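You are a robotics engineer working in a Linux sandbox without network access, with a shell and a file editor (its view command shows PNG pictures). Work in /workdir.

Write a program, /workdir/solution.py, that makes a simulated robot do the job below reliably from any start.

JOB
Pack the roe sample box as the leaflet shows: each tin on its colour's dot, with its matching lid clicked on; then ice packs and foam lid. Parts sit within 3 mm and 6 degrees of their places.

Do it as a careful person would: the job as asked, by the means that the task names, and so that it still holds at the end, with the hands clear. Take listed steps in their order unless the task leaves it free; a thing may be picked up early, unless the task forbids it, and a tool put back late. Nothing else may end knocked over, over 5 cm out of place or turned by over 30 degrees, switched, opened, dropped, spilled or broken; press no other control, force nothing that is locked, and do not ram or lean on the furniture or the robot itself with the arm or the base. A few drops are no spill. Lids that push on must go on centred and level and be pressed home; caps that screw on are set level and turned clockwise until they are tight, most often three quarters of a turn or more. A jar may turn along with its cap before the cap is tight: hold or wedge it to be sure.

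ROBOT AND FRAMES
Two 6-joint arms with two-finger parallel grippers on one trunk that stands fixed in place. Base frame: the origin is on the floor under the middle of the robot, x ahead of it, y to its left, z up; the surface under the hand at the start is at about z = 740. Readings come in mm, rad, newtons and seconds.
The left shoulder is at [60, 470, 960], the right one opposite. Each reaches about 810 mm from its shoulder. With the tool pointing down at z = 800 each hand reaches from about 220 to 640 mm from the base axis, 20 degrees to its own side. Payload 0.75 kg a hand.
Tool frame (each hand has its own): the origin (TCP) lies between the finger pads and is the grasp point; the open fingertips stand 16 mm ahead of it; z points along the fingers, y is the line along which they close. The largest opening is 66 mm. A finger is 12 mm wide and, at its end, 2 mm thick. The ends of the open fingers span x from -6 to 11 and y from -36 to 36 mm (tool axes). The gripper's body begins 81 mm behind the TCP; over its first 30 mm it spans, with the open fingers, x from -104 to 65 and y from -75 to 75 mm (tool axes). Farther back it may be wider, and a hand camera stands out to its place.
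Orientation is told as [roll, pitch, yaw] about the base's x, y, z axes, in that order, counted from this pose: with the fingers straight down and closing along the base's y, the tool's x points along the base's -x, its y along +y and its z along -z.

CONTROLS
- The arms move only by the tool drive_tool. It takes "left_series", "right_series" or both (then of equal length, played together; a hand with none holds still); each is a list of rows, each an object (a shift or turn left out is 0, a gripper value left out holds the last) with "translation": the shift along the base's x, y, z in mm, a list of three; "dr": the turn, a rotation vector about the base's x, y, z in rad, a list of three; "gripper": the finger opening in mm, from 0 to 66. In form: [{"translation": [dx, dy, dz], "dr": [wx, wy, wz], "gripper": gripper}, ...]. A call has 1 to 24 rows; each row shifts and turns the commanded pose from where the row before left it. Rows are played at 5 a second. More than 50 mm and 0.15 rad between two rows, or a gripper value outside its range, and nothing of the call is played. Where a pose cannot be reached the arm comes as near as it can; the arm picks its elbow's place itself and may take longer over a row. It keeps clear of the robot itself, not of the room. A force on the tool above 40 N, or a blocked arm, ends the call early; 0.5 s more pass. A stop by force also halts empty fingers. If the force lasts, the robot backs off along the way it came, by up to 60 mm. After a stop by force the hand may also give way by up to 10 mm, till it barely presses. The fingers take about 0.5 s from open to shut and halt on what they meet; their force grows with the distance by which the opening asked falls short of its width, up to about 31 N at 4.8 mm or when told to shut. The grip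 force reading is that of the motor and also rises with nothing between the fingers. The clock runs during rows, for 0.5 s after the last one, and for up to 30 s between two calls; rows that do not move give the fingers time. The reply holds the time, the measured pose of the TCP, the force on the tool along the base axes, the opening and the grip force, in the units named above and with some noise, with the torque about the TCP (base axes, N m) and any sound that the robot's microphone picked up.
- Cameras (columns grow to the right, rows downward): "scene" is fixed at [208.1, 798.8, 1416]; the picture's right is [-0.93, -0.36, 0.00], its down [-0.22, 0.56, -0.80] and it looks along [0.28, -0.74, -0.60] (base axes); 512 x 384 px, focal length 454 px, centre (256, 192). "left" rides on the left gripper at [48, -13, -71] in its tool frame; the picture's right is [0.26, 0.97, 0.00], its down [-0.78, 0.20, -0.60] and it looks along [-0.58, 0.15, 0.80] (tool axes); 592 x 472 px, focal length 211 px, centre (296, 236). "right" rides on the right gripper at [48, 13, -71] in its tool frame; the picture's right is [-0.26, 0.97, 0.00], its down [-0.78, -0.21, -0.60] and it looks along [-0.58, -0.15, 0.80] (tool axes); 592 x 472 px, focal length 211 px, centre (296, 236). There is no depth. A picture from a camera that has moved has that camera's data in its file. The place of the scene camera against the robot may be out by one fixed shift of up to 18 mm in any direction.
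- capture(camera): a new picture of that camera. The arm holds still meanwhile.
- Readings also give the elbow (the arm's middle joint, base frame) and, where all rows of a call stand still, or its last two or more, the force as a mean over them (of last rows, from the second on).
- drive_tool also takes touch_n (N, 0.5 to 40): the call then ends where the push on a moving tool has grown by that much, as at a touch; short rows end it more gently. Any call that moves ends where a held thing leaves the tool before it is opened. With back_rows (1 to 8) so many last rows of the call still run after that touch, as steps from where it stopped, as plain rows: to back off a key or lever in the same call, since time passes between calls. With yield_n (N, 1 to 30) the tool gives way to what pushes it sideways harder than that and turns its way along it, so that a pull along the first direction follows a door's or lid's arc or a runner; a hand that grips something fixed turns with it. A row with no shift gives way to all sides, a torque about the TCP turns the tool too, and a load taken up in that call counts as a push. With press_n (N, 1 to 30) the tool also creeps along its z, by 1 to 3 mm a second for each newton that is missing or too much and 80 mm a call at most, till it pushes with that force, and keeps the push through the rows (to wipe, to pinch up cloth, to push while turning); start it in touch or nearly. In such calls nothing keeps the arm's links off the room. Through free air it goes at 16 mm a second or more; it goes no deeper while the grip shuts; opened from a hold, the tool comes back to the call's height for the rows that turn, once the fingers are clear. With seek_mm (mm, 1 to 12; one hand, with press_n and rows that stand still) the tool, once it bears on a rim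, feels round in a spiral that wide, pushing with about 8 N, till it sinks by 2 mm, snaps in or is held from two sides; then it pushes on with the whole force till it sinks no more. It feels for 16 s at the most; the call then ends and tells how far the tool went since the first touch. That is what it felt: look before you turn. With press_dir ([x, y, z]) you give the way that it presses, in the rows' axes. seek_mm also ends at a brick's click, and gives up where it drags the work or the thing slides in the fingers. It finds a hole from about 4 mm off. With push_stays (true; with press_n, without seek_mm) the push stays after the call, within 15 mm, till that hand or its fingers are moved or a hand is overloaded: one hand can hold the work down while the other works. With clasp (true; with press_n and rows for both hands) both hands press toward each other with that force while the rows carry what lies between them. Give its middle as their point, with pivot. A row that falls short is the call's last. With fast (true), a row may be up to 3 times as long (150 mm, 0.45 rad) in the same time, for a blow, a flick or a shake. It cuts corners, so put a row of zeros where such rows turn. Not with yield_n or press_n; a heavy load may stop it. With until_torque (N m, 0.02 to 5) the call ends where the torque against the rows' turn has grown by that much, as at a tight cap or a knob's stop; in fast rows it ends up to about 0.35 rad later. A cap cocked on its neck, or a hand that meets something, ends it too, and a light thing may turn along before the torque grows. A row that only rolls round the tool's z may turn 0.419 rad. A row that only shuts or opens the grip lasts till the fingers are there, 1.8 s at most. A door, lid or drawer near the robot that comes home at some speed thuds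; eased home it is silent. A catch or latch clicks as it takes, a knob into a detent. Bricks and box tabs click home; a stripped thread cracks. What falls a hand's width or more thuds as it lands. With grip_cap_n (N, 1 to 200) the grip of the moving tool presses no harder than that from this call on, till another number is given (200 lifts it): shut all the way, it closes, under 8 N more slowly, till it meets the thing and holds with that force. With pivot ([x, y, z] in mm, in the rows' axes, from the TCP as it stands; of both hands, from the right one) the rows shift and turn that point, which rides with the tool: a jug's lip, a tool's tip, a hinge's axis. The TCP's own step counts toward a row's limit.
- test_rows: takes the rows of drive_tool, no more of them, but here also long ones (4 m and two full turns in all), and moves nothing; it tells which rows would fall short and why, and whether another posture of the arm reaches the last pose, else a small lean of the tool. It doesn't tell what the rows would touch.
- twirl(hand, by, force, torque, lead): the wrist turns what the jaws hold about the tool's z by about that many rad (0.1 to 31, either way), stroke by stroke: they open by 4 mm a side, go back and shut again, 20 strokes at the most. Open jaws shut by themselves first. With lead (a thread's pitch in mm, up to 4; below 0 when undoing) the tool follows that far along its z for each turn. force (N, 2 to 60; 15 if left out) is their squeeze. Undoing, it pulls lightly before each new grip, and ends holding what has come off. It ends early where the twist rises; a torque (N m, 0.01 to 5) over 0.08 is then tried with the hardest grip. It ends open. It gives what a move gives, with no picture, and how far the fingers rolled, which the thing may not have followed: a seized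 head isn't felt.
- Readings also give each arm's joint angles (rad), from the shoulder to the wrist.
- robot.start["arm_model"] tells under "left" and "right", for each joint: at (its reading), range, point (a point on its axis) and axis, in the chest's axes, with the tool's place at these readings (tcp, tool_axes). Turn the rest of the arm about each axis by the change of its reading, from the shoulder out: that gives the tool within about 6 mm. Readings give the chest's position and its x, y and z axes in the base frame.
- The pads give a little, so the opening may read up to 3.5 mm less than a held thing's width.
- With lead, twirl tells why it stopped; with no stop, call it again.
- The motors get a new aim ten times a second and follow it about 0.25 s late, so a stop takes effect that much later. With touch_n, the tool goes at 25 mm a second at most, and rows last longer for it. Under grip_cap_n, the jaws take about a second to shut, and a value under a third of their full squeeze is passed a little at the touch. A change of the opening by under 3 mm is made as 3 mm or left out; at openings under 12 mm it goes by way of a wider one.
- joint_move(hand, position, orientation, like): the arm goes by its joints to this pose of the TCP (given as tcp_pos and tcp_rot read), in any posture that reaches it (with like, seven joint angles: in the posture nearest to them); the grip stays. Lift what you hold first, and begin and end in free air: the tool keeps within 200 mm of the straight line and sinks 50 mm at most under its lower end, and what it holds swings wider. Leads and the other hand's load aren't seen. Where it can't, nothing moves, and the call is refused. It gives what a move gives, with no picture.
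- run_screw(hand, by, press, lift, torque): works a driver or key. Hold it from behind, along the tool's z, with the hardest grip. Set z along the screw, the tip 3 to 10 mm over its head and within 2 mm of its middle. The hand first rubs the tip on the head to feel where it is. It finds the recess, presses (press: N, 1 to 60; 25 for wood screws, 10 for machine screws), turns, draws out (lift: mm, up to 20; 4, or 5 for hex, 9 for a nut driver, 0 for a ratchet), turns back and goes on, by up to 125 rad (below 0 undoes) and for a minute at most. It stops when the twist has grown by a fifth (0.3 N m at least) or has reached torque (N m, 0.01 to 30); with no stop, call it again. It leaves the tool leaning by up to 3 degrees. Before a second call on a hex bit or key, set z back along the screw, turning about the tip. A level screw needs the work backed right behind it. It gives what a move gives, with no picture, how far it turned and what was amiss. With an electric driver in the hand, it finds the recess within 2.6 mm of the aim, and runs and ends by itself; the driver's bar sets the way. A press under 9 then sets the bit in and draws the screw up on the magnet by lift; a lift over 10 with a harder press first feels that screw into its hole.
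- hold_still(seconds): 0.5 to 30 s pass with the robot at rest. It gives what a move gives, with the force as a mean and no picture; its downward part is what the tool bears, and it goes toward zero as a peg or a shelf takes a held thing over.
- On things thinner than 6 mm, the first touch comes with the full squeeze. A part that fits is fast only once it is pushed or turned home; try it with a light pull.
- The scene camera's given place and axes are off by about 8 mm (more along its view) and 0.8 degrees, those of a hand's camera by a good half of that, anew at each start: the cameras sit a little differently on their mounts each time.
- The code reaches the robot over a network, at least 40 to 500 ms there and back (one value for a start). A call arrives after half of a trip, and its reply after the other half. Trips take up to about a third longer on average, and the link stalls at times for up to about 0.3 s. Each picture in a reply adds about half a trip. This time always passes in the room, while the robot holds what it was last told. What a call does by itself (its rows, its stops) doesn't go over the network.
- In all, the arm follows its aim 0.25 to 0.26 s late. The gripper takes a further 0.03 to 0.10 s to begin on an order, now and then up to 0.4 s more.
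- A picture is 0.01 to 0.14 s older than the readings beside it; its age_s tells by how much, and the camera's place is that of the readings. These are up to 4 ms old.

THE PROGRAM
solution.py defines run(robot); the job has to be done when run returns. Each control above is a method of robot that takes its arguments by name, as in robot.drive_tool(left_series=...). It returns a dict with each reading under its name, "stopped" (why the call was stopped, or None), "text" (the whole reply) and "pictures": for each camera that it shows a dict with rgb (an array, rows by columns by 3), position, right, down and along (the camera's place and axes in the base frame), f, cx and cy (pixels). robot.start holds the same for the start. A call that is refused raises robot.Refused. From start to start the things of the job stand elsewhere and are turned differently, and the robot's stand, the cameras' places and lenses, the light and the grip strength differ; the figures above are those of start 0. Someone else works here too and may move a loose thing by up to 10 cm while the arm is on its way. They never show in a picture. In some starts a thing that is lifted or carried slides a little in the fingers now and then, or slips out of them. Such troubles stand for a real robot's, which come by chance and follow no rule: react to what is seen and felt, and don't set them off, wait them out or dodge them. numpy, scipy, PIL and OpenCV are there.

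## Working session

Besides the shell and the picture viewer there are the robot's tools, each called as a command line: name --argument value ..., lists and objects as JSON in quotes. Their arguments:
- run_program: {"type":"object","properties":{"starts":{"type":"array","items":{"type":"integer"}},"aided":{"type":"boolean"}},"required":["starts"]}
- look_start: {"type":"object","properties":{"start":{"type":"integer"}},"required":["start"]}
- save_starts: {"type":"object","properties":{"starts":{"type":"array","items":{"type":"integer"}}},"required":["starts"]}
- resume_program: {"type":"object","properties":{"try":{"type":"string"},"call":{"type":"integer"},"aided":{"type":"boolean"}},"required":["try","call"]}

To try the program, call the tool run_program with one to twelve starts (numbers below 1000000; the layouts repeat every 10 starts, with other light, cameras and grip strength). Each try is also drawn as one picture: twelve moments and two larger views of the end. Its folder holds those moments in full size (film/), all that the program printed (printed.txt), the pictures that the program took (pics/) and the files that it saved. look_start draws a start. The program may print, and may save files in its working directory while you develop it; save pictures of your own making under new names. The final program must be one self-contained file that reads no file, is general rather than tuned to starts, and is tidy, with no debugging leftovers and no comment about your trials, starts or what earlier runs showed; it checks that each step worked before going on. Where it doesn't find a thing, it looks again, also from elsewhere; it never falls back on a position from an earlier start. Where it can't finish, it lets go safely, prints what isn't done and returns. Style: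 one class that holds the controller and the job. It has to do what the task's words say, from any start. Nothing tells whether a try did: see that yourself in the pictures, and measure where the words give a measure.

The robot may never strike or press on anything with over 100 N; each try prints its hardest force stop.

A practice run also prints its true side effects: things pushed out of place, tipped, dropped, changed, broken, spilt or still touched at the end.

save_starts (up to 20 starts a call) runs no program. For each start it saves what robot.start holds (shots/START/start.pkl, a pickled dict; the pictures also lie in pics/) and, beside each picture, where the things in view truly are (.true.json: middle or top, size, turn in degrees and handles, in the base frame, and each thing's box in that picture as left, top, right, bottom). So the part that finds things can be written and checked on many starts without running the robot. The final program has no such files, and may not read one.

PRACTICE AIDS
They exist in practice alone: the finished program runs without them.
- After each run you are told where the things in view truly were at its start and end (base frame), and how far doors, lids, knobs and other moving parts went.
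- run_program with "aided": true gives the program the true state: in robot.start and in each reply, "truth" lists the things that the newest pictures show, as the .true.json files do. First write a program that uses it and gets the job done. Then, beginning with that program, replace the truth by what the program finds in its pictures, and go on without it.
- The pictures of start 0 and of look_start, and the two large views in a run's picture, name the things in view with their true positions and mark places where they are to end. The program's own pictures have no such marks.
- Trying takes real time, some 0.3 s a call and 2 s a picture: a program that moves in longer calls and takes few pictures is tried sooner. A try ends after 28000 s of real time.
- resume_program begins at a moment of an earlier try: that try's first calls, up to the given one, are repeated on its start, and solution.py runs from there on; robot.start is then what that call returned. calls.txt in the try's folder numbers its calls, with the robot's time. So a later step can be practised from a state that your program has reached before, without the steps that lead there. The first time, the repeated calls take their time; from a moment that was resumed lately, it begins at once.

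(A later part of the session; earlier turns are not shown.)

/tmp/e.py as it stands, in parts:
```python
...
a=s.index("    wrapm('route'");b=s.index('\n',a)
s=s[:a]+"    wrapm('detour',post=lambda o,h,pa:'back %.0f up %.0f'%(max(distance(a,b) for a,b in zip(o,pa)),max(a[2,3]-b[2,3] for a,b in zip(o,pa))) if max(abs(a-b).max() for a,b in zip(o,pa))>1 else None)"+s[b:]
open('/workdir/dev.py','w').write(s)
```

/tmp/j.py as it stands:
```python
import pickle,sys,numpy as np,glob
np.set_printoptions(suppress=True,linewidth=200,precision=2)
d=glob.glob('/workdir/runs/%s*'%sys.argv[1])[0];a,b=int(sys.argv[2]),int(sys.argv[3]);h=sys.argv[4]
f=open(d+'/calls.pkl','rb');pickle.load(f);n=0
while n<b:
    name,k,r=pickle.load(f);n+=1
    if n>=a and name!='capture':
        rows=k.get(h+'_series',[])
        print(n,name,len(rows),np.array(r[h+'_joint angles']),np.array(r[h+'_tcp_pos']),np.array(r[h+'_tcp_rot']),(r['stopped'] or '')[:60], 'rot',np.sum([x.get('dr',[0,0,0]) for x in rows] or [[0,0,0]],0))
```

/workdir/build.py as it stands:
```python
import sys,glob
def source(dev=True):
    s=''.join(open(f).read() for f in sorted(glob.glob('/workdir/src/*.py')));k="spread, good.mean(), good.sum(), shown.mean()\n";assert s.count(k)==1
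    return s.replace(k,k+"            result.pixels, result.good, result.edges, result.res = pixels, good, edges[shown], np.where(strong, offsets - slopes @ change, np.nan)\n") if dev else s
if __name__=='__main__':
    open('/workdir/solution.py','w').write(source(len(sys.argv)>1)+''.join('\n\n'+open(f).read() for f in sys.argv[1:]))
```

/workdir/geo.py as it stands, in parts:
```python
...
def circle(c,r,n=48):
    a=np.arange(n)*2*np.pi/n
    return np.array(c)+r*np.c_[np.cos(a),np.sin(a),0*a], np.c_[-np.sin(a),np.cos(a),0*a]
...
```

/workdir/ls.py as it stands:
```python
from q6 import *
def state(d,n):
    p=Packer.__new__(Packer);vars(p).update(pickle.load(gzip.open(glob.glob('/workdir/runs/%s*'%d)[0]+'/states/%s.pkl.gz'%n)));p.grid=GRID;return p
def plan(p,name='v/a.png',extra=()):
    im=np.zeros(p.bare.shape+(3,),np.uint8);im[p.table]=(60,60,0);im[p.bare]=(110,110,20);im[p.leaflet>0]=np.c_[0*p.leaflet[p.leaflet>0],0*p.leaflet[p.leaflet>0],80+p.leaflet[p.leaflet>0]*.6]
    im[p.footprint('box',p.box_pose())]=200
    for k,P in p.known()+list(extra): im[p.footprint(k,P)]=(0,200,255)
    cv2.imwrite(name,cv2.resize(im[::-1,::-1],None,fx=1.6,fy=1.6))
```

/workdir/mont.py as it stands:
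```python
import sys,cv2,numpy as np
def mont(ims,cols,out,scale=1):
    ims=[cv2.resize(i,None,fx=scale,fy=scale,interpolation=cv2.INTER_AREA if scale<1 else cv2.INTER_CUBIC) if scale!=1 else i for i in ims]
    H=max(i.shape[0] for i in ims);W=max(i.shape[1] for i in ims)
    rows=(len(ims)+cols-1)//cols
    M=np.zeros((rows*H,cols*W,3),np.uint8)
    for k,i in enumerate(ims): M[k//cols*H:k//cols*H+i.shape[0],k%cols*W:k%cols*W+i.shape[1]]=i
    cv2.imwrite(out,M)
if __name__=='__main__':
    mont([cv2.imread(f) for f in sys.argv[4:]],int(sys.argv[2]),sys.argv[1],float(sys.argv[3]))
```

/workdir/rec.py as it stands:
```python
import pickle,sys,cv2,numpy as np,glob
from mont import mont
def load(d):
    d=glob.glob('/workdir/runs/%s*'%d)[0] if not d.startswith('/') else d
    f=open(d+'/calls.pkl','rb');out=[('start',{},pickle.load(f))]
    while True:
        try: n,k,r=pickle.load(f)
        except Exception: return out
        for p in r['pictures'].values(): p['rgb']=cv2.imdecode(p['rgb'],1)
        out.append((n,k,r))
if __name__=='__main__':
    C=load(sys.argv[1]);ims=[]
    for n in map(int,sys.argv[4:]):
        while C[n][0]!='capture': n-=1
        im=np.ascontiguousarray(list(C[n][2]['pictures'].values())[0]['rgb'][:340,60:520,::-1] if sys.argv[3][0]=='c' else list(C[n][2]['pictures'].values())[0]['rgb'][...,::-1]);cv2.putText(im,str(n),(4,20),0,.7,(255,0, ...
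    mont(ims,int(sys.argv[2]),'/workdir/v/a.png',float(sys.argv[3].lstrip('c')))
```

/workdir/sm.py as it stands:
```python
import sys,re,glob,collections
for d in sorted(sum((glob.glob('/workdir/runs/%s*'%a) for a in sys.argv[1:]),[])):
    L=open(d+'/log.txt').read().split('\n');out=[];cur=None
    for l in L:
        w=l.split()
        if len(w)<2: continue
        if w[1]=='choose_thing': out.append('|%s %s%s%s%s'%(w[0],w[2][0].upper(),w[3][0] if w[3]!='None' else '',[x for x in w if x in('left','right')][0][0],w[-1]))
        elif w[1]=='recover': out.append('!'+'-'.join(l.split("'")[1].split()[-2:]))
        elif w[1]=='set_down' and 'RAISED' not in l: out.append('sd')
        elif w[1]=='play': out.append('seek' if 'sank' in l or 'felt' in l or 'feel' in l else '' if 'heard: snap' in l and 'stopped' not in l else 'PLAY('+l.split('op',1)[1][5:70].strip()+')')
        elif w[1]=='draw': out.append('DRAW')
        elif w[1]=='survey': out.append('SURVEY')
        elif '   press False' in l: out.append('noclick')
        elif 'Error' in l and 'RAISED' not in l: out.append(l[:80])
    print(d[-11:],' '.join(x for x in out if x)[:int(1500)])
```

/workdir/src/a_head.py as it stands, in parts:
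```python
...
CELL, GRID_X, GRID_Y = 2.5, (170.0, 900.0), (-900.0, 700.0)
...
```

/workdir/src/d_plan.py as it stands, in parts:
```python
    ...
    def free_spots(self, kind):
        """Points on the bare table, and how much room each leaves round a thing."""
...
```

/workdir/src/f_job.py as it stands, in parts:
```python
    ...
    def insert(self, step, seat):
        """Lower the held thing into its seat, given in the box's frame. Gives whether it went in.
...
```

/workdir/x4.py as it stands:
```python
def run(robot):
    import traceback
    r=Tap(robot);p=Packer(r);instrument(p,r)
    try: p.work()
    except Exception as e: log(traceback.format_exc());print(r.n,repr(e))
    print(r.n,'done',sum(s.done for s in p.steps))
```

```bash
cd /workdir && grep -E "detour|cross|recover|insert" runs/047_start75/log.txt | cut -c1-130 | head -40; python3 /tmp/j.py 047_start75 1 8 right; echo; awk '$1>=806 && $1<=912' runs/044_start81/log.txt | grep -vE " (sink|learn) " | cut -c1-170
```

```text
0 insert lid [-70. -35.] right
0   detour back 0 up 120
15   insert True
62 insert lid [ 70. -35.] right
77   insert True
124 insert lid [ 0. 35.] right
139   insert True
185 insert lid [70. 35.] right
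200   insert True
223 insert pack [122.   0.] right
239   insert True
253 insert pack [-122.    0.] right
271   insert True
291 insert cover [0. 0.] right
306   insert True
1 drive_tool 21 [ 0.47  0.92  0.    1.02  0.79  1.16 -1.76] [519.  -90.6 835.8] [-0.06 -0.73  1.93]  rot [-0.19 -0.01  1.78]
3 drive_tool 7 [ 0.46  0.94  0.    1.08  0.92  1.14 -1.87] [512.1 -86.  823.8] [-0.07 -0.82  1.94]  rot [ 0.09  0.04 -0.01]
5 drive_tool 1 [ 0.46  0.95  0.    1.08  0.92  1.13 -1.88] [512.2 -86.6 818.6] [-0.08 -0.82  1.94]  rot [0 0 0]
6 drive_tool 2 [ 0.46  0.95  0.    1.11  0.93  1.11 -1.9 ] [509.6 -88.  811.6] [-0.08 -0.82  1.94]  rot [0 0 0]
7 drive_tool 1 [ 0.46  0.95  0.    1.11  0.94  1.1  -1.91] [508.  -86.5 806.6] [-0.08 -0.82  1.94]  rot [0 0 0]

806   sight_seated box 1.00/32 top 0.97/64 [-0.2  0.8 -0.9  0.7  0.4 -0.3] 
806 pick 
806   choose_thing pack None [ 317. -229.] right cost 5.4 tilt 25
806 approach right hold 25 op 44 cost 5.4
817   lower True [ 1.4  0.9 -0.   0.3 -0.1 -0. ] F[2. 0. 4.] op43.9  
818   pick held [-12.3  -0.   44.3] op 19.1
818 insert pack [-122.    0.] right
819 insert RAISED RuntimeError('it slipped out of the fingers')
819 recover RuntimeError('it slipped out of the fingers')
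819 lose ('pack', array([ 431., -123.,  829.]))
820 look_round [ 431.06 -122.87  829.1 ]
829 spot_lost ('pack', None, 4)
829   spot_lost pack lying flat merit 231 at [ 449. -145.  801.] inbox [ -7. -46.  61.] lean 2 true None
829 approach right hold 35 op 48 cost 4.9
832   sight_fallen 0.88/61 [-1.   0.6  0.8  0.4  0.8  0.3]
834   sight_fallen 0.88/84 [ 0.2  0.2 -0.3  0.7 -1.1 -0.1]
837   sight_fallen 0.93/99 [-0.3 -0.2 -0.3 -0.  -0.3  0. ]
837 approach RAISED RuntimeError('something is in the way')
837 recover RuntimeError('something is in the way')
837 look_round [ 447.36 -144.33  791.08]
846 spot_lost ('pack lying flat', None, 5)
846   spot_lost pack lying flat merit 229 at [ 447. -144.  801.] inbox [ -7. -47.  61.] lean 0 true None
846 approach right hold 35 op 48 cost 4.9
849   sight_fallen 0.95/70 [ 0.2  0.2  0.4 -0.7  0.5  0.1]
851   sight_fallen 0.93/64 [ 0.2  0.1 -0.4  0.6 -0.  -0.1]
854   sight_fallen 0.96/75 [-0.2 -0.3  0.1  0.1 -0.1  0. ]
856   lower True [-1.5 -1.4 -0.6 -0.7  0.7  0.2] F[-7. -4.  5.] op47.9  
857 set_down 
857   choose_spot [ 270. -440.]
867 lose ('pack', array([ 272., -440.,  800.]))
868 look_round [ 271.78 -439.84  799.87]
877 spot_lost ('pack', None, 4)
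877   spot_lost pack merit 355 at [ 291. -440.  798.] inbox [ 288. -205.   58.] lean 90 true None
877 approach right hold 25 op 44 cost 5.2
880   sight_fallen 0.88/99 [ 0.4  0.1  0.1  0.1 -0.4  0. ]
882   sight_fallen 0.95/106 [ 0.1 -0.1  1.7 -0.2  0.3  0.7]
885   sight_fallen 0.93/104 [ 0.4 -0.3  0.1 -0.1  0.1  0.1]
888   lower True [ 0.7 -0.3 -0.7  0.3 -0.1  0.4] F[-9.  0.  6.] op43.9  
889 insert pack [-122.    0.] right
893   align True box 0.98/81 cont 0.79/132 held 0.90/77 rel(rad,tan,z) [  6.3 -16.   59.2] lean 0.5 yaw -0.6 inhand [14.   0.8 43.8] 
895   align True box 0.83/64 cont 0.78/137 held 0.79/67 rel(rad,tan,z) [ 3.5 -8.4 44.3] lean 0.3 yaw -0.4 inhand [14.   1.  43.2] 
897   align True box 0.76/58 cont 0.77/133 held 0.86/73 rel(rad,tan,z) [ 1.2 -7.4 38.3] lean 0.2 yaw 0.2 inhand [14.   1.  43.8] 
901   align True box 0.70/43 cont 0.70/120 held 1.00/85 rel(rad,tan,z) [ 0.9 -3.2 23.2] lean 0.9 yaw 0.4 inhand [14.1  1.  44.2] 
905   align True box 0.90/44 cont 0.66/97 held 0.95/82 rel(rad,tan,z) [-2.   0.  10.2] lean 0.6 yaw 0.5 inhand [13.9  1.1 44.3] 
907   enter_seat True lean 0.7
908   align True box 0.94/33 cont 0.65/79 held 0.83/71 rel(rad,tan,z) [0.1 0.4 0.2] lean 0.6 yaw 0.4 inhand [13.9  0.8 44.4] 
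908   insert True
911   sight_seated box 0.36/21 top 0.89/42 [-1.2 -0.7 -0.7 -0.3 -0.1  0. ] 
911 pick 
911   choose_thing cover None [ 446. -586.] right cost 1.6 tilt 10
```

```bash
cd /workdir && python3 build.py dev.py x4.py && rm -rf keep/src_048 && cp -r src keep/src_048
```

```text
(no output)
```

run_program --starts '[82,83,84,85,86,87,88,89,90,91]'

```text
start 82: the program ran to its end; ended at 1170 s after 857 calls; force stops 0; side effects: none; picture: runs/048_start82/film.png
truly, at the start (base frame, mm): orange roe tin middle [620.0, 255.0, 757.0], turned -94.0 degrees; orange roe tin middle [541.0, 172.0, 757.0], turned -134.0 degrees; black roe tin middle [466.0, 371.0, 757.0], turned -11.0 degrees; black roe tin middle [698.0, 242.0, 757.0], turned 52.0 degrees; yellow roe tin middle [534.0, 282.0, 757.0], turned 138.0 degrees; yellow roe tin middle [447.0, 177.0, 757.0], turned 24.0 degrees; small ice pack middle [308.0, -111.0, 760.0], turned -74.0 degrees; small ice pack middle [401.0, -167.0, 760.0], turned 112.0 degrees; foam box lid middle [482.0, -496.0, 762.0], turned -146.0 degrees; orange tin lid middle [364.0, 310.0, 746.0], turned -122.0 degrees; orange tin lid middle [383.0, 23.0, 746.0], turned -105.0 degrees; black tin lid middle [639.0, 405.0, 746.0], turned -14.0 degrees; black tin lid middle [330.0, 143.0, 746.0], turned 87.0 degrees; yellow tin lid middle [447.0, 465.0, 746.0], turned -172.0 degrees; yellow tin lid middle [448.0, 265.0, 746.0], turned -86.0 degrees; foam sample box middle [545.0, -50.0, 771.0], turned -90.0 degrees
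truly, at the end (base frame, mm): orange roe tin middle [510.0, 21.0, 771.0], turned -109.0 degrees; orange roe tin middle [579.0, 21.0, 771.0], turned -92.0 degrees; black roe tin middle [510.0, -50.0, 771.0], turned -145.0 degrees; black roe tin middle [579.0, -49.0, 771.0], turned 6.0 degrees; yellow roe tin middle [580.0, -119.0, 771.0], turned -22.0 degrees; small ice pack middle [545.0, 73.0, 774.0], turned -179.0 degrees; foam box lid middle [546.0, -49.0, 817.0], turned 91.0 degrees; orange tin lid middle [579.0, 21.0, 784.0], turned 105.0 degrees; orange tin lid middle [510.0, 21.0, 784.0], turned -64.0 degrees; black tin lid middle [579.0, -49.0, 784.0], turned 3.0 degrees; black tin lid middle [510.0, -50.0, 784.0], turned 73.0 degrees; yellow tin lid middle [581.0, -119.0, 785.0], turned 127.0 degrees
857 done 15

start 83: the program ran to its end; ended at 881 s after 647 calls; force stops 0; side effects: none; picture: runs/048_start83/film.png
truly, at the start (base frame, mm): orange roe tin middle [567.0, 361.0, 757.0], turned -89.0 degrees; orange roe tin middle [643.0, 422.0, 757.0], turned -177.0 degrees; black roe tin middle [495.0, 331.0, 757.0], turned 146.0 degrees; black roe tin middle [731.0, 272.0, 757.0], turned -8.0 degrees; yellow roe tin middle [564.0, 471.0, 757.0], turned 108.0 degrees; yellow roe tin middle [301.0, 168.0, 757.0], turned -118.0 degrees; small ice pack middle [275.0, -104.0, 760.0], turned 105.0 degrees; small ice pack middle [623.0, 6.0, 760.0], turned -85.0 degrees; foam box lid middle [459.0, -408.0, 762.0], turned -131.0 degrees; orange tin lid middle [310.0, 293.0, 746.0], turned 178.0 degrees; orange tin lid middle [329.0, 63.0, 746.0], turned 107.0 degrees; black tin lid middle [350.0, 421.0, 746.0], turned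 -12.0 degrees; black tin lid middle [400.0, 239.0, 746.0], turned -98.0 degrees; yellow tin lid middle [488.0, 207.0, 746.0], turned 84.0 degrees; yellow tin lid middle [403.0, 339.0, 746.0], turned -21.0 degrees; foam sample box middle [495.0, 0.0, 771.0], turned -90.0 degrees
truly, at the end (base frame, mm): orange roe tin middle [459.0, 73.0, 771.0], turned -103.0 degrees; orange roe tin middle [528.0, 72.0, 771.0], turned 141.0 degrees; black roe tin middle [458.0, 2.0, 771.0], turned 131.0 degrees; black roe tin middle [529.0, 3.0, 771.0], turned -38.0 degrees; yellow roe tin middle [528.0, -68.0, 771.0], turned -164.0 degrees; small ice pack middle [494.0, 124.0, 774.0], turned -1.0 degrees; foam box lid middle [493.0, 1.0, 817.0], turned 90.0 degrees; orange tin lid middle [528.0, 72.0, 785.0], turned -122.0 degrees; orange tin lid middle [459.0, 73.0, 784.0], turned 121.0 degrees; black tin lid middle [529.0, 3.0, 784.0], turned -126.0 degrees; black tin lid middle [458.0, 2.0, 784.0], turned -98.0 degrees; yellow tin lid middle [528.0, -68.0, 784.0], turned 129.0 degrees
647 done 15

start 84: the program ran to its end; ended at 1116 s after 769 calls; force stops 0; side effects: none; picture: runs/048_start84/film.png
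truly, at the start (base frame, mm): orange roe tin middle [379.0, 84.0, 757.0], turned -77.0 degrees; orange roe tin middle [514.0, -76.0, 757.0], turned -81.0 degrees; black roe tin middle [590.0, 115.0, 757.0], turned -47.0 degrees; black roe tin middle [647.0, -255.0, 757.0], turned -20.0 degrees; yellow roe tin middle [281.0, 15.0, 757.0], turned 66.0 degrees; yellow roe tin middle [512.0, 206.0, 757.0], turned -132.0 degrees; small ice pack middle [337.0, -241.0, 760.0], turned -93.0 degrees; small ice pack middle [324.0, -401.0, 760.0], turned 39.0 degrees; foam box lid middle [386.0, -681.0, 762.0], turned -80.0 degrees; orange tin lid middle [360.0, 231.0, 746.0], turned 153.0 degrees; orange tin lid middle [276.0, -226.0, 746.0], turned -164.0 degrees; black tin lid middle [575.0, 18.0, 746.0], turned 25.0 degrees; black tin lid middle [291.0, -112.0, 746.0], turned 61.0 degrees; yellow tin lid middle [243.0, 112.0, 746.0], turned -52.0 degrees; yellow tin lid middle [383.0, -19.0, 746.0], turned 120.0 degrees; foam sample box middle [495.0, -300.0, 771.0], turned -90.0 degrees
truly, at the end (base frame, mm): orange roe tin middle [531.0, -230.0, 771.0], turned -112.0 degrees; black roe tin middle [531.0, -300.0, 771.0], turned -4.0 degrees; small ice pack middle [496.0, -178.0, 774.0], turned 180.0 degrees; foam box lid middle [496.0, -300.0, 817.0], turned 90.0 degrees; orange tin lid middle [531.0, -230.0, 784.0], turned 80.0 degrees; orange tin lid middle [461.0, -230.0, 784.0], turned -159.0 degrees; black tin lid middle [531.0, -300.0, 784.0], turned -74.0 degrees; black tin lid middle [462.0, -299.0, 784.0], turned 31.0 degrees; yellow tin lid middle [461.0, -370.0, 785.0], turned 175.0 degrees; yellow tin lid middle [530.0, -370.0, 784.0], turned 60.0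 degrees; foam sample box middle [496.0, -300.0, 771.0], turned -90.0 degrees
769 done 15

start 85: the program ran to its end; ended at 1066 s after 784 calls; force stops 0; side effects: none; picture: runs/048_start85/film.png
truly, at the start (base frame, mm): orange roe tin middle [554.0, 190.0, 757.0], turned -128.0 degrees; orange roe tin middle [552.0, 105.0, 757.0], turned 6.0 degrees; black roe tin middle [715.0, 213.0, 757.0], turned 118.0 degrees; black roe tin middle [633.0, 108.0, 757.0], turned -57.0 degrees; yellow roe tin middle [638.0, 297.0, 757.0], turned -99.0 degrees; yellow roe tin middle [553.0, 304.0, 757.0], turned -24.0 degrees; small ice pack middle [318.0, -94.0, 760.0], turned -83.0 degrees; small ice pack middle [397.0, -162.0, 760.0], turned 93.0 degrees; foam box lid middle [510.0, -538.0, 762.0], turned 159.0 degrees; orange tin lid middle [338.0, 179.0, 746.0], turned 107.0 degrees; orange tin lid middle [458.0, 73.0, 746.0], turned -51.0 degrees; black tin lid middle [446.0, 325.0, 746.0], turned 176.0 degrees; black tin lid middle [333.0, 31.0, 746.0], turned -32.0 degrees; yellow tin lid middle [355.0, 309.0, 746.0], turned -107.0 degrees; yellow tin lid middle [443.0, 161.0, 746.0], turned -14.0 degrees; foam sample box middle [545.0, -150.0, 771.0], turned -90.0 degrees
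truly, at the end (base frame, mm): black roe tin middle [583.0, -148.0, 771.0], turned 102.0 degrees; yellow roe tin middle [581.0, -218.0, 771.0], turned -56.0 degrees; small ice pack middle [548.0, -270.0, 774.0], turned 180.0 degrees; small ice pack middle [546.0, -27.0, 774.0], turned 0.0 degrees; foam box lid middle [547.0, -148.0, 817.0], turned -90.0 degrees; orange tin lid middle [512.0, -78.0, 784.0], turned -63.0 degrees; black tin lid middle [583.0, -148.0, 784.0], turned 86.0 degrees; black tin lid middle [512.0, -147.0, 784.0], turned -75.0 degrees; yellow tin lid middle [581.0, -218.0, 784.0], turned -123.0 degrees; yellow tin lid middle [513.0, -218.0, 785.0], turned -58.0 degrees; foam sample box middle [547.0, -148.0, 771.0], turned -90.0 degrees
784 done 15

start 86: the program ran to its end; ended at 1156 s after 723 calls; force stops 0; side effects: none; picture: runs/048_start86/film.png
truly, at the start (base frame, mm): orange roe tin middle [352.0, 313.0, 757.0], turned 54.0 degrees; orange roe tin middle [463.0, 479.0, 757.0], turned -164.0 degrees; black roe tin middle [505.0, 383.0, 757.0], turned -14.0 degrees; black roe tin middle [645.0, 216.0, 757.0], turned -13.0 degrees; yellow roe tin middle [617.0, 328.0, 757.0], turned 94.0 degrees; yellow roe tin middle [551.0, 197.0, 757.0], turned -143.0 degrees; small ice pack middle [376.0, -35.0, 760.0], turned 170.0 degrees; small ice pack middle [378.0, -162.0, 760.0], turned -107.0 degrees; foam box lid middle [536.0, -350.0, 762.0], turned 5.0 degrees; orange tin lid middle [397.0, 49.0, 746.0], turned 47.0 degrees; orange tin lid middle [388.0, 156.0, 746.0], turned 31.0 degrees; black tin lid middle [591.0, 417.0, 746.0], turned -34.0 degrees; black tin lid middle [481.0, 294.0, 746.0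], turned 150.0 degrees; yellow tin lid middle [344.0, 466.0, 746.0], turned 43.0 degrees; yellow tin lid middle [746.0, 256.0, 746.0], turned -66.0 degrees; foam sample box middle [545.0, -50.0, 771.0], turned -90.0 degrees
truly, at the end (base frame, mm): orange roe tin middle [577.0, 22.0, 771.0], turned -35.0 degrees; orange roe tin middle [508.0, 21.0, 771.0], turned 137.0 degrees; black roe tin middle [578.0, -48.0, 771.0], turned -132.0 degrees; black roe tin middle [508.0, -48.0, 771.0], turned -54.0 degrees; yellow roe tin middle [578.0, -118.0, 771.0], turned 50.0 degrees; small ice pack middle [543.0, 74.0, 774.0], turned 180.0 degrees; foam box lid middle [543.0, -49.0, 817.0], turned 90.0 degrees; orange tin lid middle [508.0, 21.0, 784.0], turned 76.0 degrees; orange tin lid middle [578.0, 22.0, 785.0], turned 119.0 degrees; black tin lid middle [508.0, -48.0, 784.0], turned -109.0 degrees; black tin lid middle [578.0, -48.0, 784.0], turned 46.0 degrees; yellow tin lid middle [578.0, -118.0, 784.0], turned 159.0 degrees
723 done 15

start 87: the program ran to its end; ended at 1027 s after 750 calls; force stops 0; side effects: none; picture: runs/048_start87/film.png
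truly, at the start (base frame, mm): orange roe tin middle [537.0, 337.0, 757.0], turned -99.0 degrees; orange roe tin middle [578.0, 252.0, 757.0], turned 177.0 degrees; black roe tin middle [504.0, 166.0, 757.0], turned -141.0 degrees; black roe tin middle [678.0, 144.0, 757.0], turned -114.0 degrees; yellow roe tin middle [638.0, 327.0, 757.0], turned -164.0 degrees; yellow roe tin middle [424.0, 468.0, 757.0], turned -125.0 degrees; small ice pack middle [319.0, 120.0, 760.0], turned 176.0 degrees; small ice pack middle [320.0, -68.0, 760.0], turned 79.0 degrees; foam box lid middle [449.0, -442.0, 762.0], turned 123.0 degrees; orange tin lid middle [375.0, 260.0, 746.0], turned 103.0 degrees; orange tin lid middle [425.0, 181.0, 746.0], turned -9.0 degrees; black tin lid middle [457.0, 338.0, 746.0], turned -83.0 degrees; black tin lid middle [287.0, 196.0, 746.0], turned -51.0 degrees; yellow tin lid middle [303.0, 374.0, 746.0], turned -180.0 degrees; yellow tin lid middle [575.0, 423.0, 746.0], turned 135.0 degrees; foam sample box middle [495.0, -50.0, 771.0], turned -90.0 degrees
truly, at the end (base frame, mm): orange roe tin middle [529.0, 21.0, 771.0], turned -161.0 degrees; orange roe tin middle [459.0, 21.0, 771.0], turned 178.0 degrees; black roe tin middle [528.0, -49.0, 771.0], turned -111.0 degrees; black roe tin middle [458.0, -49.0, 771.0], turned -174.0 degrees; yellow roe tin middle [529.0, -119.0, 771.0], turned 145.0 degrees; small ice pack middle [494.0, 73.0, 774.0], turned 180.0 degrees; foam box lid middle [493.0, -49.0, 817.0], turned 90.0 degrees; orange tin lid middle [529.0, 21.0, 784.0], turned 26.0 degrees; orange tin lid middle [459.0, 21.0, 784.0], turned 36.0 degrees; black tin lid middle [458.0, -49.0, 784.0], turned -4.0 degrees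; black tin lid middle [528.0, -49.0, 784.0], turned -82.0 degrees; yellow tin lid middle [529.0, -119.0, 784.0], turned -2.0 degrees
750 done 15

start 88: the program ran to its end; ended at 755 s after 519 calls; force stops 0; side effects: none; picture: runs/048_start88/film.png
truly, at the start (base frame, mm): orange roe tin middle [649.0, 222.0, 757.0], turned 165.0 degrees; orange roe tin middle [421.0, 380.0, 757.0], turned -79.0 degrees; black roe tin middle [771.0, 311.0, 757.0], turned 139.0 degrees; black roe tin middle [516.0, 198.0, 757.0], turned -163.0 degrees; yellow roe tin middle [676.0, 299.0, 757.0], turned 73.0 degrees; yellow roe tin middle [373.0, 301.0, 757.0], turned -89.0 degrees; small ice pack middle [274.0, -95.0, 760.0], turned 88.0 degrees; small ice pack middle [367.0, -79.0, 760.0], turned 93.0 degrees; foam box lid middle [526.0, -467.0, 762.0], turned -84.0 degrees; orange tin lid middle [343.0, 142.0, 746.0], turned 123.0 degrees; orange tin lid middle [511.0, 116.0, 746.0], turned -59.0 degrees; black tin lid middle [295.0, 397.0, 746.0], turned 80.0 degrees; black tin lid middle [291.0, 31.0, 746.0], turned 47.0 degrees; yellow tin lid middle [294.0, 226.0, 746.0], turned -83.0 degrees; yellow tin lid middle [560.0, 276.0, 746.0], turned 179.0 degrees; foam sample box middle [495.0, -100.0, 771.0], turned -90.0 degrees
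truly, at the end (base frame, mm): orange roe tin middle [528.0, -29.0, 771.0], turned 122.0 degrees; orange roe tin middle [459.0, -29.0, 771.0], turned -138.0 degrees; black roe tin middle [771.0, 311.0, 757.0], turned 139.0 degrees; black roe tin middle [528.0, -99.0, 771.0], turned -102.0 degrees; yellow roe tin middle [630.0, 356.0, 757.0], turned 72.0 degrees; yellow roe tin middle [527.0, -170.0, 771.0], turned 145.0 degrees; small ice pack middle [274.0, -95.0, 760.0], turned 88.0 degrees; small ice pack middle [367.0, -79.0, 760.0], turned 93.0 degrees; foam box lid middle [526.0, -467.0, 762.0], turned -84.0 degrees; orange tin lid middle [343.0, 142.0, 746.0], turned 123.0 degrees; orange tin lid middle [511.0, 116.0, 746.0], turned -59.0 degrees; black tin lid middle [295.0, 397.0, 746.0], turned 80.0 degrees; black tin lid middle [291.0, 31.0, 746.0], turned 47.0 degrees; yellow tin lid middle [294.0, 226.0, 746.0], turned -83.0 degrees; yellow tin lid middle [560.0, 276.0, 746.0], turned 179.0 degrees
Not packed: black tin, yellow tin, orange tin lid, orange tin lid, black tin lid, black tin lid, yellow tin lid, yellow tin lid, ice pack, ice pack, foam lid (no way to its seat was found)
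519 done 4

start 89: the program ran to its end; ended at 1102 s after 811 calls; force stops 0; side effects: none; picture: runs/048_start89/film.png
truly, at the start (base frame, mm): orange roe tin middle [435.0, 111.0, 757.0], turned -158.0 degrees; orange roe tin middle [637.0, 232.0, 757.0], turned -116.0 degrees; black roe tin middle [699.0, 350.0, 757.0], turned -59.0 degrees; black roe tin middle [603.0, 97.0, 757.0], turned 178.0 degrees; yellow roe tin middle [423.0, 319.0, 757.0], turned 157.0 degrees; yellow roe tin middle [675.0, 75.0, 757.0], turned -161.0 degrees; small ice pack middle [361.0, -97.0, 760.0], turned -166.0 degrees; small ice pack middle [365.0, -285.0, 760.0], turned -159.0 degrees; foam box lid middle [527.0, -529.0, 762.0], turned 162.0 degrees; orange tin lid middle [354.0, 3.0, 746.0], turned -60.0 degrees; orange tin lid middle [361.0, 200.0, 746.0], turned 10.0 degrees; black tin lid middle [457.0, 230.0, 746.0], turned -132.0 degrees; black tin lid middle [341.0, 84.0, 746.0], turned -5.0 degrees; yellow tin lid middle [339.0, 347.0, 746.0], turned -58.0 degrees; yellow tin lid middle [521.0, 85.0, 746.0], turned 0.0 degrees; foam sample box middle [545.0, -150.0, 771.0], turned -90.0 degrees
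truly, at the end (base frame, mm): black roe tin middle [580.0, -151.0, 771.0], turned -72.0 degrees; yellow roe tin middle [580.0, -221.0, 771.0], turned 111.0 degrees; small ice pack middle [544.0, -28.0, 774.0], turned -180.0 degrees; small ice pack middle [544.0, -273.0, 774.0], turned -180.0 degrees; foam box lid middle [544.0, -151.0, 817.0], turned -90.0 degrees; orange tin lid middle [510.0, -80.0, 785.0], turned -104.0 degrees; orange tin lid middle [579.0, -80.0, 784.0], turned -20.0 degrees; black tin lid middle [510.0, -150.0, 784.0], turned 169.0 degrees; black tin lid middle [580.0, -151.0, 784.0], turned -32.0 degrees; yellow tin lid middle [581.0, -221.0, 785.0], turned -177.0 degrees; yellow tin lid middle [510.0, -221.0, 784.0], turned -59.0 degrees; foam sample box middle [545.0, -151.0, 771.0], turned -90.0 degrees
811 done 15

start 90: the program ran to its end; ended at 1193 s after 803 calls; force stops 0; side effects: none; picture: runs/048_start90/film.png
truly, at the start (base frame, mm): orange roe tin middle [610.0, 222.0, 757.0], turned -104.0 degrees; orange roe tin middle [347.0, -46.0, 757.0], turned 19.0 degrees; black roe tin middle [518.0, 229.0, 757.0], turned 9.0 degrees; black roe tin middle [571.0, 125.0, 757.0], turned -61.0 degrees; yellow roe tin middle [627.0, 322.0, 757.0], turned 77.0 degrees; yellow roe tin middle [294.0, 214.0, 757.0], turned -66.0 degrees; small ice pack middle [431.0, 148.0, 760.0], turned -162.0 degrees; small ice pack middle [316.0, -174.0, 760.0], turned -153.0 degrees; foam box lid middle [526.0, -493.0, 762.0], turned -19.0 degrees; orange tin lid middle [480.0, 311.0, 746.0], turned 82.0 degrees; orange tin lid middle [640.0, 421.0, 746.0], turned 80.0 degrees; black tin lid middle [383.0,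 262.0, 746.0], turned 75.0 degrees; black tin lid middle [265.0, -90.0, 746.0], turned -14.0 degrees; yellow tin lid middle [307.0, 79.0, 746.0], turned 115.0 degrees; yellow tin lid middle [400.0, 353.0, 746.0], turned -64.0 degrees; foam sample box middle [495.0, -100.0, 771.0], turned -90.0 degrees
truly, at the end (base frame, mm): orange roe tin middle [530.0, -27.0, 771.0], turned -147.0 degrees; black roe tin middle [461.0, -97.0, 771.0], turned 87.0 degrees; black roe tin middle [530.0, -99.0, 771.0], turned 1.0 degrees; yellow roe tin middle [530.0, -168.0, 771.0], turned -155.0 degrees; small ice pack middle [495.0, 24.0, 774.0], turned -179.0 degrees; foam box lid middle [496.0, -99.0, 817.0], turned 90.0 degrees; orange tin lid middle [530.0, -27.0, 785.0], turned -22.0 degrees; orange tin lid middle [459.0, -28.0, 784.0], turned 52.0 degrees; black tin lid middle [530.0, -99.0, 784.0], turned -93.0 degrees; black tin lid middle [461.0, -97.0, 785.0], turned -13.0 degrees; yellow tin lid middle [530.0, -168.0, 784.0], turned 73.0 degrees
803 done 15

start 91: the program ran to its end; ended at 1199 s after 730 calls; force stops 0; side effects: none; picture: runs/048_start91/film.png
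truly, at the start (base frame, mm): orange roe tin middle [572.0, 336.0, 757.0], turned 36.0 degrees; orange roe tin middle [504.0, 60.0, 757.0], turned 20.0 degrees; black roe tin middle [404.0, 102.0, 757.0], turned 63.0 degrees; black roe tin middle [649.0, 134.0, 757.0], turned 110.0 degrees; yellow roe tin middle [462.0, 242.0, 757.0], turned 40.0 degrees; yellow roe tin middle [296.0, -46.0, 757.0], turned -145.0 degrees; small ice pack middle [323.0, -147.0, 760.0], turned -169.0 degrees; small ice pack middle [317.0, -228.0, 760.0], turned -26.0 degrees; foam box lid middle [447.0, -585.0, 762.0], turned 19.0 degrees; orange tin lid middle [274.0, 302.0, 746.0], turned 173.0 degrees; orange tin lid middle [727.0, 253.0, 746.0], turned -35.0 degrees; black tin lid middle [312.0, 210.0, 746.0], turned 11.0 degrees; black tin lid middle [301.0, 88.0, 746.0], turned -60.0 degrees; yellow tin lid middle [477.0, 371.0, 746.0], turned 169.0 degrees; yellow tin lid middle [546.0, 170.0, 746.0], turned 146.0 degrees; foam sample box middle [495.0, -150.0, 771.0], turned -90.0 degrees
truly, at the end (base frame, mm): orange roe tin middle [529.0, -78.0, 771.0], turned 77.0 degrees; black roe tin middle [529.0, -148.0, 771.0], turned 33.0 degrees; yellow roe tin middle [528.0, -218.0, 771.0], turned -23.0 degrees; small ice pack middle [493.0, -269.0, 774.0], turned 180.0 degrees; small ice pack middle [494.0, -26.0, 774.0], turned -180.0 degrees; foam box lid middle [494.0, -149.0, 817.0], turned 90.0 degrees; orange tin lid middle [460.0, -78.0, 784.0], turned -102.0 degrees; orange tin lid middle [529.0, -78.0, 784.0], turned -66.0 degrees; black tin lid middle [459.0, -148.0, 784.0], turned 72.0 degrees; black tin lid middle [529.0, -148.0, 784.0], turned -104.0 degrees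; yellow tin lid middle [528.0, -218.0, 784.0], turned 92.0 degrees; yellow tin lid middle [459.0, -218.0, 784.0], turned 83.0 degrees; foam sample box middle [494.0, -148.0, 771.0], turned -90.0 degrees
730 done 15
```

```bash
cd /workdir && python3 sm.py 048 | sed -E 's/\|[0-9]+ //g' | cut -c1-420; grep -h "cross miss" runs/048*/log.txt | head -5; awk '$1>=235 && $1<=310' runs/048_start88/log.txt | grep -vE " (sink|learn|lower|align) " | cut -c1-140 | head -30
```

```text
048_start82 SURVEY Tol20 Tol35 seek Tbl45 Tyl15 sd Tyr15 Tyl15 sd Tyr30 Tbl15 sd Tbr25 Lol25 Lbr40 !go-in !go-in !go-in sd Lbr25 Lol40 !go-in !go-in !go-in sd Lol35 Lbl45 Lyl15 sd Lyr15 Lyl15 sd Lyr25 Pr15 Pl30 sd Pl25 Cr40
048_start83 SURVEY Tol10 Tol25 Tbl20 Tyr35 Tbl40 Tyl25 seek !go-in sd Tyr10 Lol10 Lbl15 Lol25 Lbl30 Lyl45 Lyl30 Pr10 Pl38 DRAW Pl20 Cr40
048_start84 SURVEY Tyr5 Tor15 Tor25 !been-seen Tbr25 !go-in Tor25 Tyl15 sd Tyr0 Tbl25 sd Tbr0 Lbr0 Lyr10 !go-in Lor0 Lyr25 Lbr45 !go-in !go-in !go-in sd Lbr5 Lol15 sd Lor5 Pr0 Pr0 Cr5
048_start85 SURVEY Tol20 sd Tor15 seek Tyl20 sd Tyr10 Tyl15 sd Tyr15 seek Tol20 sd Tor30 seek Tbl30 sd Tbr10 Tbl35 sd Tbr20 Lbr15 Lor40 Lor40 Lyl15 sd Lyr10 Lbl15 sd Lbr25 Lyl15 sd Lyr15 Pr0 Pr25 Cr20
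048_start86 SURVEY Tol20 Tol40 Tbl45 Tyl20 sd Tyr25 Tyl20 sd Tyr20 seek Tbl25 sd Tbr20 Lol25 Lol40 Lbl35 Lbl45 Lyl15 sd Lyr15 Lyl45 sd Lyl45 sd Lyr30 Pr15 Pl25 Cr25
048_start87 SURVEY Tol20 Tol30 Tbl40 seek Tbl50 Tyl20 sd Tyr10 seek Tyl15 sd Tyr15 Lol20 Lol35 Lbr35 Lbl35 !go-in !go-in !go-in sd Lbl35 Lyl15 sd Lyr10 Lyl15 sd Lyr15 Pr5 Pl20 Cr35
048_start88 SURVEY Tol35 Tol20 Tbl45 Tyl15 sd Tyl15 sd Tyl15 sd Tyl15 sd Tyr45 Tyl25 sd Tyl20 sd Tyl20 sd Tyl20 sd Tyl20 sd Tyl20 sd Tyl20 sd Tyl20 sd Tyl20 sd Tyl20 sd Tyl20 sd Tyl20 sd
048_start89 SURVEY Tor35 Tyl15 sd Tyr25 Tol25 sd Tor25 Tbl25 sd Tbr30 Tbl30 sd Tbr25 !go-in Tyl45 sd Tyr0 Lor20 Lbr25 Lyl20 sd Lyr5 Lbl15 sd Lbr10 Lol15 sd Lor30 Lyl15 sd Lyr15 Pr0 Pr25 Cr20
048_start90 SURVEY Tor15 !go-in Tol35 Tyr45 seek !go-in Tbl45 seek !go-in sd Tbr5 Tbl45 sd Tbr20 Tyl20 sd Tyr0 Lyr20 Lbr0 Lol30 Lol35 Lbl45 !go-in !go-in sd Lbr15 Lyl15 sd Lyr5 !been-seen Lyr0 Pr0 Pl25 Cr20
048_start91 SURVEY Tyr0 Tbr30 Tol45 Tol15 !been-seen Tol20 sd Tor10 Tyl15 sd Tyr5 seek Tbl30 sd Tbr0 Lbr20 Lol40 Lbr45 Lol30 !go-in Lyl20 sd Lyr5 Lyl15 sd Lyr5 Pr0 seek Pr25 Cr10
191   cross miss [ -2.   9. -20.  -2.   0.   1.]
328   cross miss [ -1.  -8. -20.  -2.   0.   1.]
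366   cross miss [ -4.   6. -23.   1.   1.  -1.]
818   cross miss [ -4.   5. -21.   2.   1.  -1.]
857   cross miss [ -3.  -2. -20.  -2.  -3.  -1.]
237   pick held [ 6.3  0.  37.4] op 44.6
237 set_down 
237   choose_spot [430. 160.]
245 pick 
245   choose_thing tin yellow [429. 159.] right cost 12.1 tilt 45
245 approach right hold 45 op 66 cost 12.1
257   pick held [16.1 -0.  32.1] op 44.0
257 insert tin [70. 35.] right
272   enter_seat True lean 0.4
272   insert True
275   sight_seated box 0.80/85 top 0.85/66 [ 1.3 -0.  -0.6  0.1  0.1  0. ] 
275 pick 
275   choose_thing tin yellow [677. 306.] left cost 13.5 tilt 25
275 approach left hold 25 op 66 cost 13.5
287   pick held [ 8.3  0.  34.4] op 44.8
287 set_down 
287   choose_spot [650. 460.]
297 pick 
297   choose_thing tin yellow [652. 461.] left cost 12.8 tilt 20
297 approach left hold 20 op 66 cost 12.8
309   pick held [ 5.9  0.  34. ] op 44.8
309 set_down 
309   choose_spot [630. 460.]
```

```bash
cd /workdir && for s in 82 84 87 90 91; do echo == $s; awk '/ insert (lid|tin|pack|cover)/{k=$3} {if(k=="lid") print}' runs/048_start$s/log.txt | grep -B4 "insert False" | grep -v "^--" | grep -v "insert False" | sed -E 's/rel\(rad,tan,z\)//; s/ +/ /g' | cut -c1-125; done | head -90
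```

```text
== 82
391 align True box 0.87/41 cont 0.88/88 held 0.82/101 [ 0.1 -0.5 10.5] lean 0.1 yaw -44.7 inhand [ 5.5 -0.1 17.7] 
392 sink [ 0.5 0.2 6.3 0.4 -0.1 0.2] F[-8. -5. 9.] op50.8 
393 sink [ 1. 1.3 4.7 0.9 -0.4 -0. ] F[-11. -9. 12.] op50.8 
393 enter_seat False lean 1.0
405 align True box 0.98/48 cont 0.83/89 held 0.76/93 [ 2.2 0.3 11.3] lean 1.0 yaw -45.3 inhand [ 6.4 0.1 16.6] 
406 sink [ 2. 2. 6.4 1.3 -1.4 -0.2] F[11. 6. 5.] op50.8 
407 sink [ 2.2 2.2 6.2 1.8 -1.9 -0.3] F[9. 5. 6.] op50.8 
407 enter_seat False lean 2.6
419 align True box 0.92/46 cont 0.73/77 held 0.75/89 [ 2.5 0.9 11.9] lean 0.5 yaw -29.8 inhand [ 7.3 -0.2 15.2] 
420 sink [ 1.2 1.2 7.3 0.1 -0.1 0.1] F[-3. -2. 9.] op50.8 
421 sink [ 2.3 2. 6.6 0.6 -0.6 -0. ] F[ 3. 1. 11.] op50.8 
421 enter_seat False lean 0.8
492 align True box 0.84/75 cont 0.74/118 held 0.73/92 [-1.6 -1.6 12.6] lean 0.3 yaw 59.9 inhand [ 4.6 0.1 19.1] 
493 sink [ 2.3 0.2 5.8 -0.5 -0.5 0.1] F[-5. 4. 10.] op51.4 
494 sink [ 4. -0.3 5.9 -0.7 -1.4 -0.2] F[ 1. -1. 11.] op51.4 
494 enter_seat False lean 1.6
505 sink [-0.3 -0.1 2.3 -0.7 -0.9 0.3] F[ 3. -3. 3.] op51.4 
506 align True box 0.86/78 cont 0.73/119 held 0.75/94 [-2.8 -1.4 14.7] lean 1.0 yaw 60.3 inhand [ 4.6 0.1 18.8] 
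507 sink [ 1. 0.8 1.7 -0.8 -0.9 0.3] F[-8. 9. 7.] op51.4 
508 enter_seat False lean 7.0
520 align True box 0.72/60 cont 0.66/104 held 0.82/102 [ 2.3 -1.4 13.7] lean 0.3 yaw 44.9 inhand [ 4.1 -0. 19. ] 
521 sink [ 2. -1.6 6.8 -0.3 -0.2 -0.1] F[ 2. -3. 6.] op51.4 
522 sink [ 3.4 -1. 2.9 -0.4 -1. -0.3] F[ 8. -8. 7.] op51.4 
523 enter_seat False lean 10.0
== 84
395 align True box 0.85/63 cont 0.76/47 held 0.93/119 [ 1.2 -0. 12.1] lean 0.3 yaw -74.7 inhand [ 0.1 0. 18.7] 
396 sink [ 1.6 -0.3 5.2 0.3 -0.7 0.3] F[ 3. -0. 10.] op51.2 
397 sink [ 2.7 -0.4 3.1 0.4 -1.2 0.5] F[ 2. 0. 13.] op51.2 
398 enter_seat False lean 11.4
521 align True box 0.77/37 cont 0.74/80 held 0.82/105 [ 0.7 -1.4 12.6] lean 0.7 yaw 59.8 inhand [ 5.9 0. 17.8] 
522 sink [ 1.3 -0.7 3.6 0.6 -0.9 -0.3] F[-3. -1. 8.] op51.2 
523 sink [ 1.1 -0.5 0.3 0.4 -0.9 -0.1] F[-1. -1. 10.] op51.2 
524 enter_seat False lean 13.6
536 align True box 0.95/38 cont 0.78/101 held 0.64/82 [-2.1 1. 11.9] lean 1.2 yaw -15.0 inhand [ 6.7 -0.3 18.4] 
537 sink [-0.9 0.9 4.8 1.6 -0.9 0.2] F[-9. 2. 11.] op51.2 
538 sink [ 2.1 1. 4.3 2. -1.6 0.4] F[-10. 1. 16.] op51.2 
538 enter_seat False lean 2.5
550 align True box 1.00/58 cont 0.79/87 held 0.64/85 [-0.6 1.8 11.8] lean 1.9 yaw -15.2 inhand [ 8.4 1.3 14.5] 
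551 sink [ 1.9 0.1 5.1 -1.2 0.9 -0.4] F[-12. -1. 11.] op51.2 
552 sink [ 2.4 1.3 4.3 -0.6 1.3 -0.7] F[-7. -1. 13.] op51.2 
552 enter_seat False lean 1.4
== 87
442 align True box 0.70/50 cont 0.77/108 held 0.80/104 [ 0.3 0.7 11.8] lean 0.7 yaw 60.4 inhand [ 1.8 0. 17.8] 
443 sink [ 1.2 -1.9 6.1 -0.1 0.1 0.4] F[-6. 9. 7.] op51.3 
444 sink [ 2.3 -2.4 4.9 -0.4 -0.5 0.3] F[ 1. -2. 8.] op51.3 
444 enter_seat False lean 0.7
456 align True box 0.92/49 cont 0.80/94 held 0.72/94 [-1.1 -0.4 9.6] lean 1.6 yaw 59.8 inhand [ 2.3 -0. 17.4] 
457 sink [ 0.9 -0.8 5.1 -1.8 -0.6 -0.2] F[ 1. -1. 6.] op51.3 
458 sink [ 1.3 -1. 3.8 -2.4 -0.6 0.3] F[ 2. -3. 7.] op51.3 
458 enter_seat False lean 2.5
472 align True box 0.76/45 cont 0.60/68 held 0.66/85 [ 2.4 -0.4 14.6] lean 1.2 yaw -14.7 inhand [ 1.7 -0. 18.7] 
473 sink [ 0.3 -1.8 8.4 -1.1 -1.3 0.6] F[ 5. -4. 6.] op51.1 
474 sink [ 0.7 -2.6 7.5 -1.9 -0.7 1.4] F[12. -9. 10.] op51.1 
474 enter_seat False lean 2.0
== 90
554 align True box 0.76/32 cont 0.69/66 held 0.67/90 [-0.5 -0.6 12.6] lean 0.6 yaw 45.4 inhand [ 3.8 -0.1 19.5] 
555 sink [ 1.8 -0.2 10.2 -0.4 -0.9 0.6] F[-6. 8. 5.] op51.5 
556 sink [ 3.4 -1.3 6.6 -1. -1.4 0.9] F[ 3. -3. 4.] op51.5 
556 enter_seat False lean 1.8
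568 align True box 0.61/27 cont 0.70/69 held 0.66/88 [-2.5 -1.1 12.6] lean 1.1 yaw 45.2 inhand [ 4. -0.1 19.3] 
569 sink [-0.7 -1.3 4.5 -1.4 -0.9 0.3] F[-11. 17. 10.] op51.5 
570 sink [-0.6 -0.9 -0.2 -1.1 -1.1 -0. ] F[ 0. -0. 7.] op51.5 
571 enter_seat False lean 10.5
== 91
477 align True box 0.75/76 cont 0.74/64 held 0.89/117 [-0.3 -1.5 14. ] lean 0.3 yaw 60.5 inhand [ 3. 0. 20.4] 
478 sink [ 3. -1.8 10.3 -1. -0.7 0.6] F[ 1. -2. 4.] op51.4 
479 sink [ 4.3 -0.8 4. -1.1 -1.5 0.4] F[ 10. -17. 4.] op51.4 
479 enter_seat False lean 1.9
```

```bash
cd /workdir && export OMP_NUM_THREADS=1; python3 st.py 048_start88 048_start82 && cat > /tmp/t.py <<'EOF'
from ls import *
p=state('048_start88',287);pts,room=p.free_spots('tin');plan(p)
im=cv2.imread('v/a.png');H,W=p.bare.shape
for x in pts:
    i,j=(x[:2]-p.grid[0,0,:2])/CELL;cv2.circle(im,(int((W-j)*1.6),int((H-i)*1.6)),2,(255,0,255),-1)
cv2.imwrite('v/a.png',im)
EOF
PYTHONPATH=/workdir:$PYTHONPATH python3 /tmp/t.py
```

```text
(no output)
```

```bash
cd /workdir && cat > /tmp/t.py <<'EOF'
import sys,cv2,numpy as np
sys.path.insert(0,'/workdir')
from rec import load
from mont import mont
ims=[]
for d,ns in (('048_start84',(395,398,521,524)),('048_start82',(506,508,520,523)),('048_start90',(568,571)),('044_start81',(459,462))):
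    C=load(d)
    for n in ns:
        im=np.ascontiguousarray(list(C[n][2]['pictures'].values())[0]['rgb'][70:280,170:420,::-1]);cv2.putText(im,d[-2:]+':'+str(n),(4,20),0,.6,(255,0,255),2);ims.append(im)
mont(ims,4,'/workdir/v/b.png',1.4)
EOF
python3 /tmp/t.py
```

```text
(no output)
```

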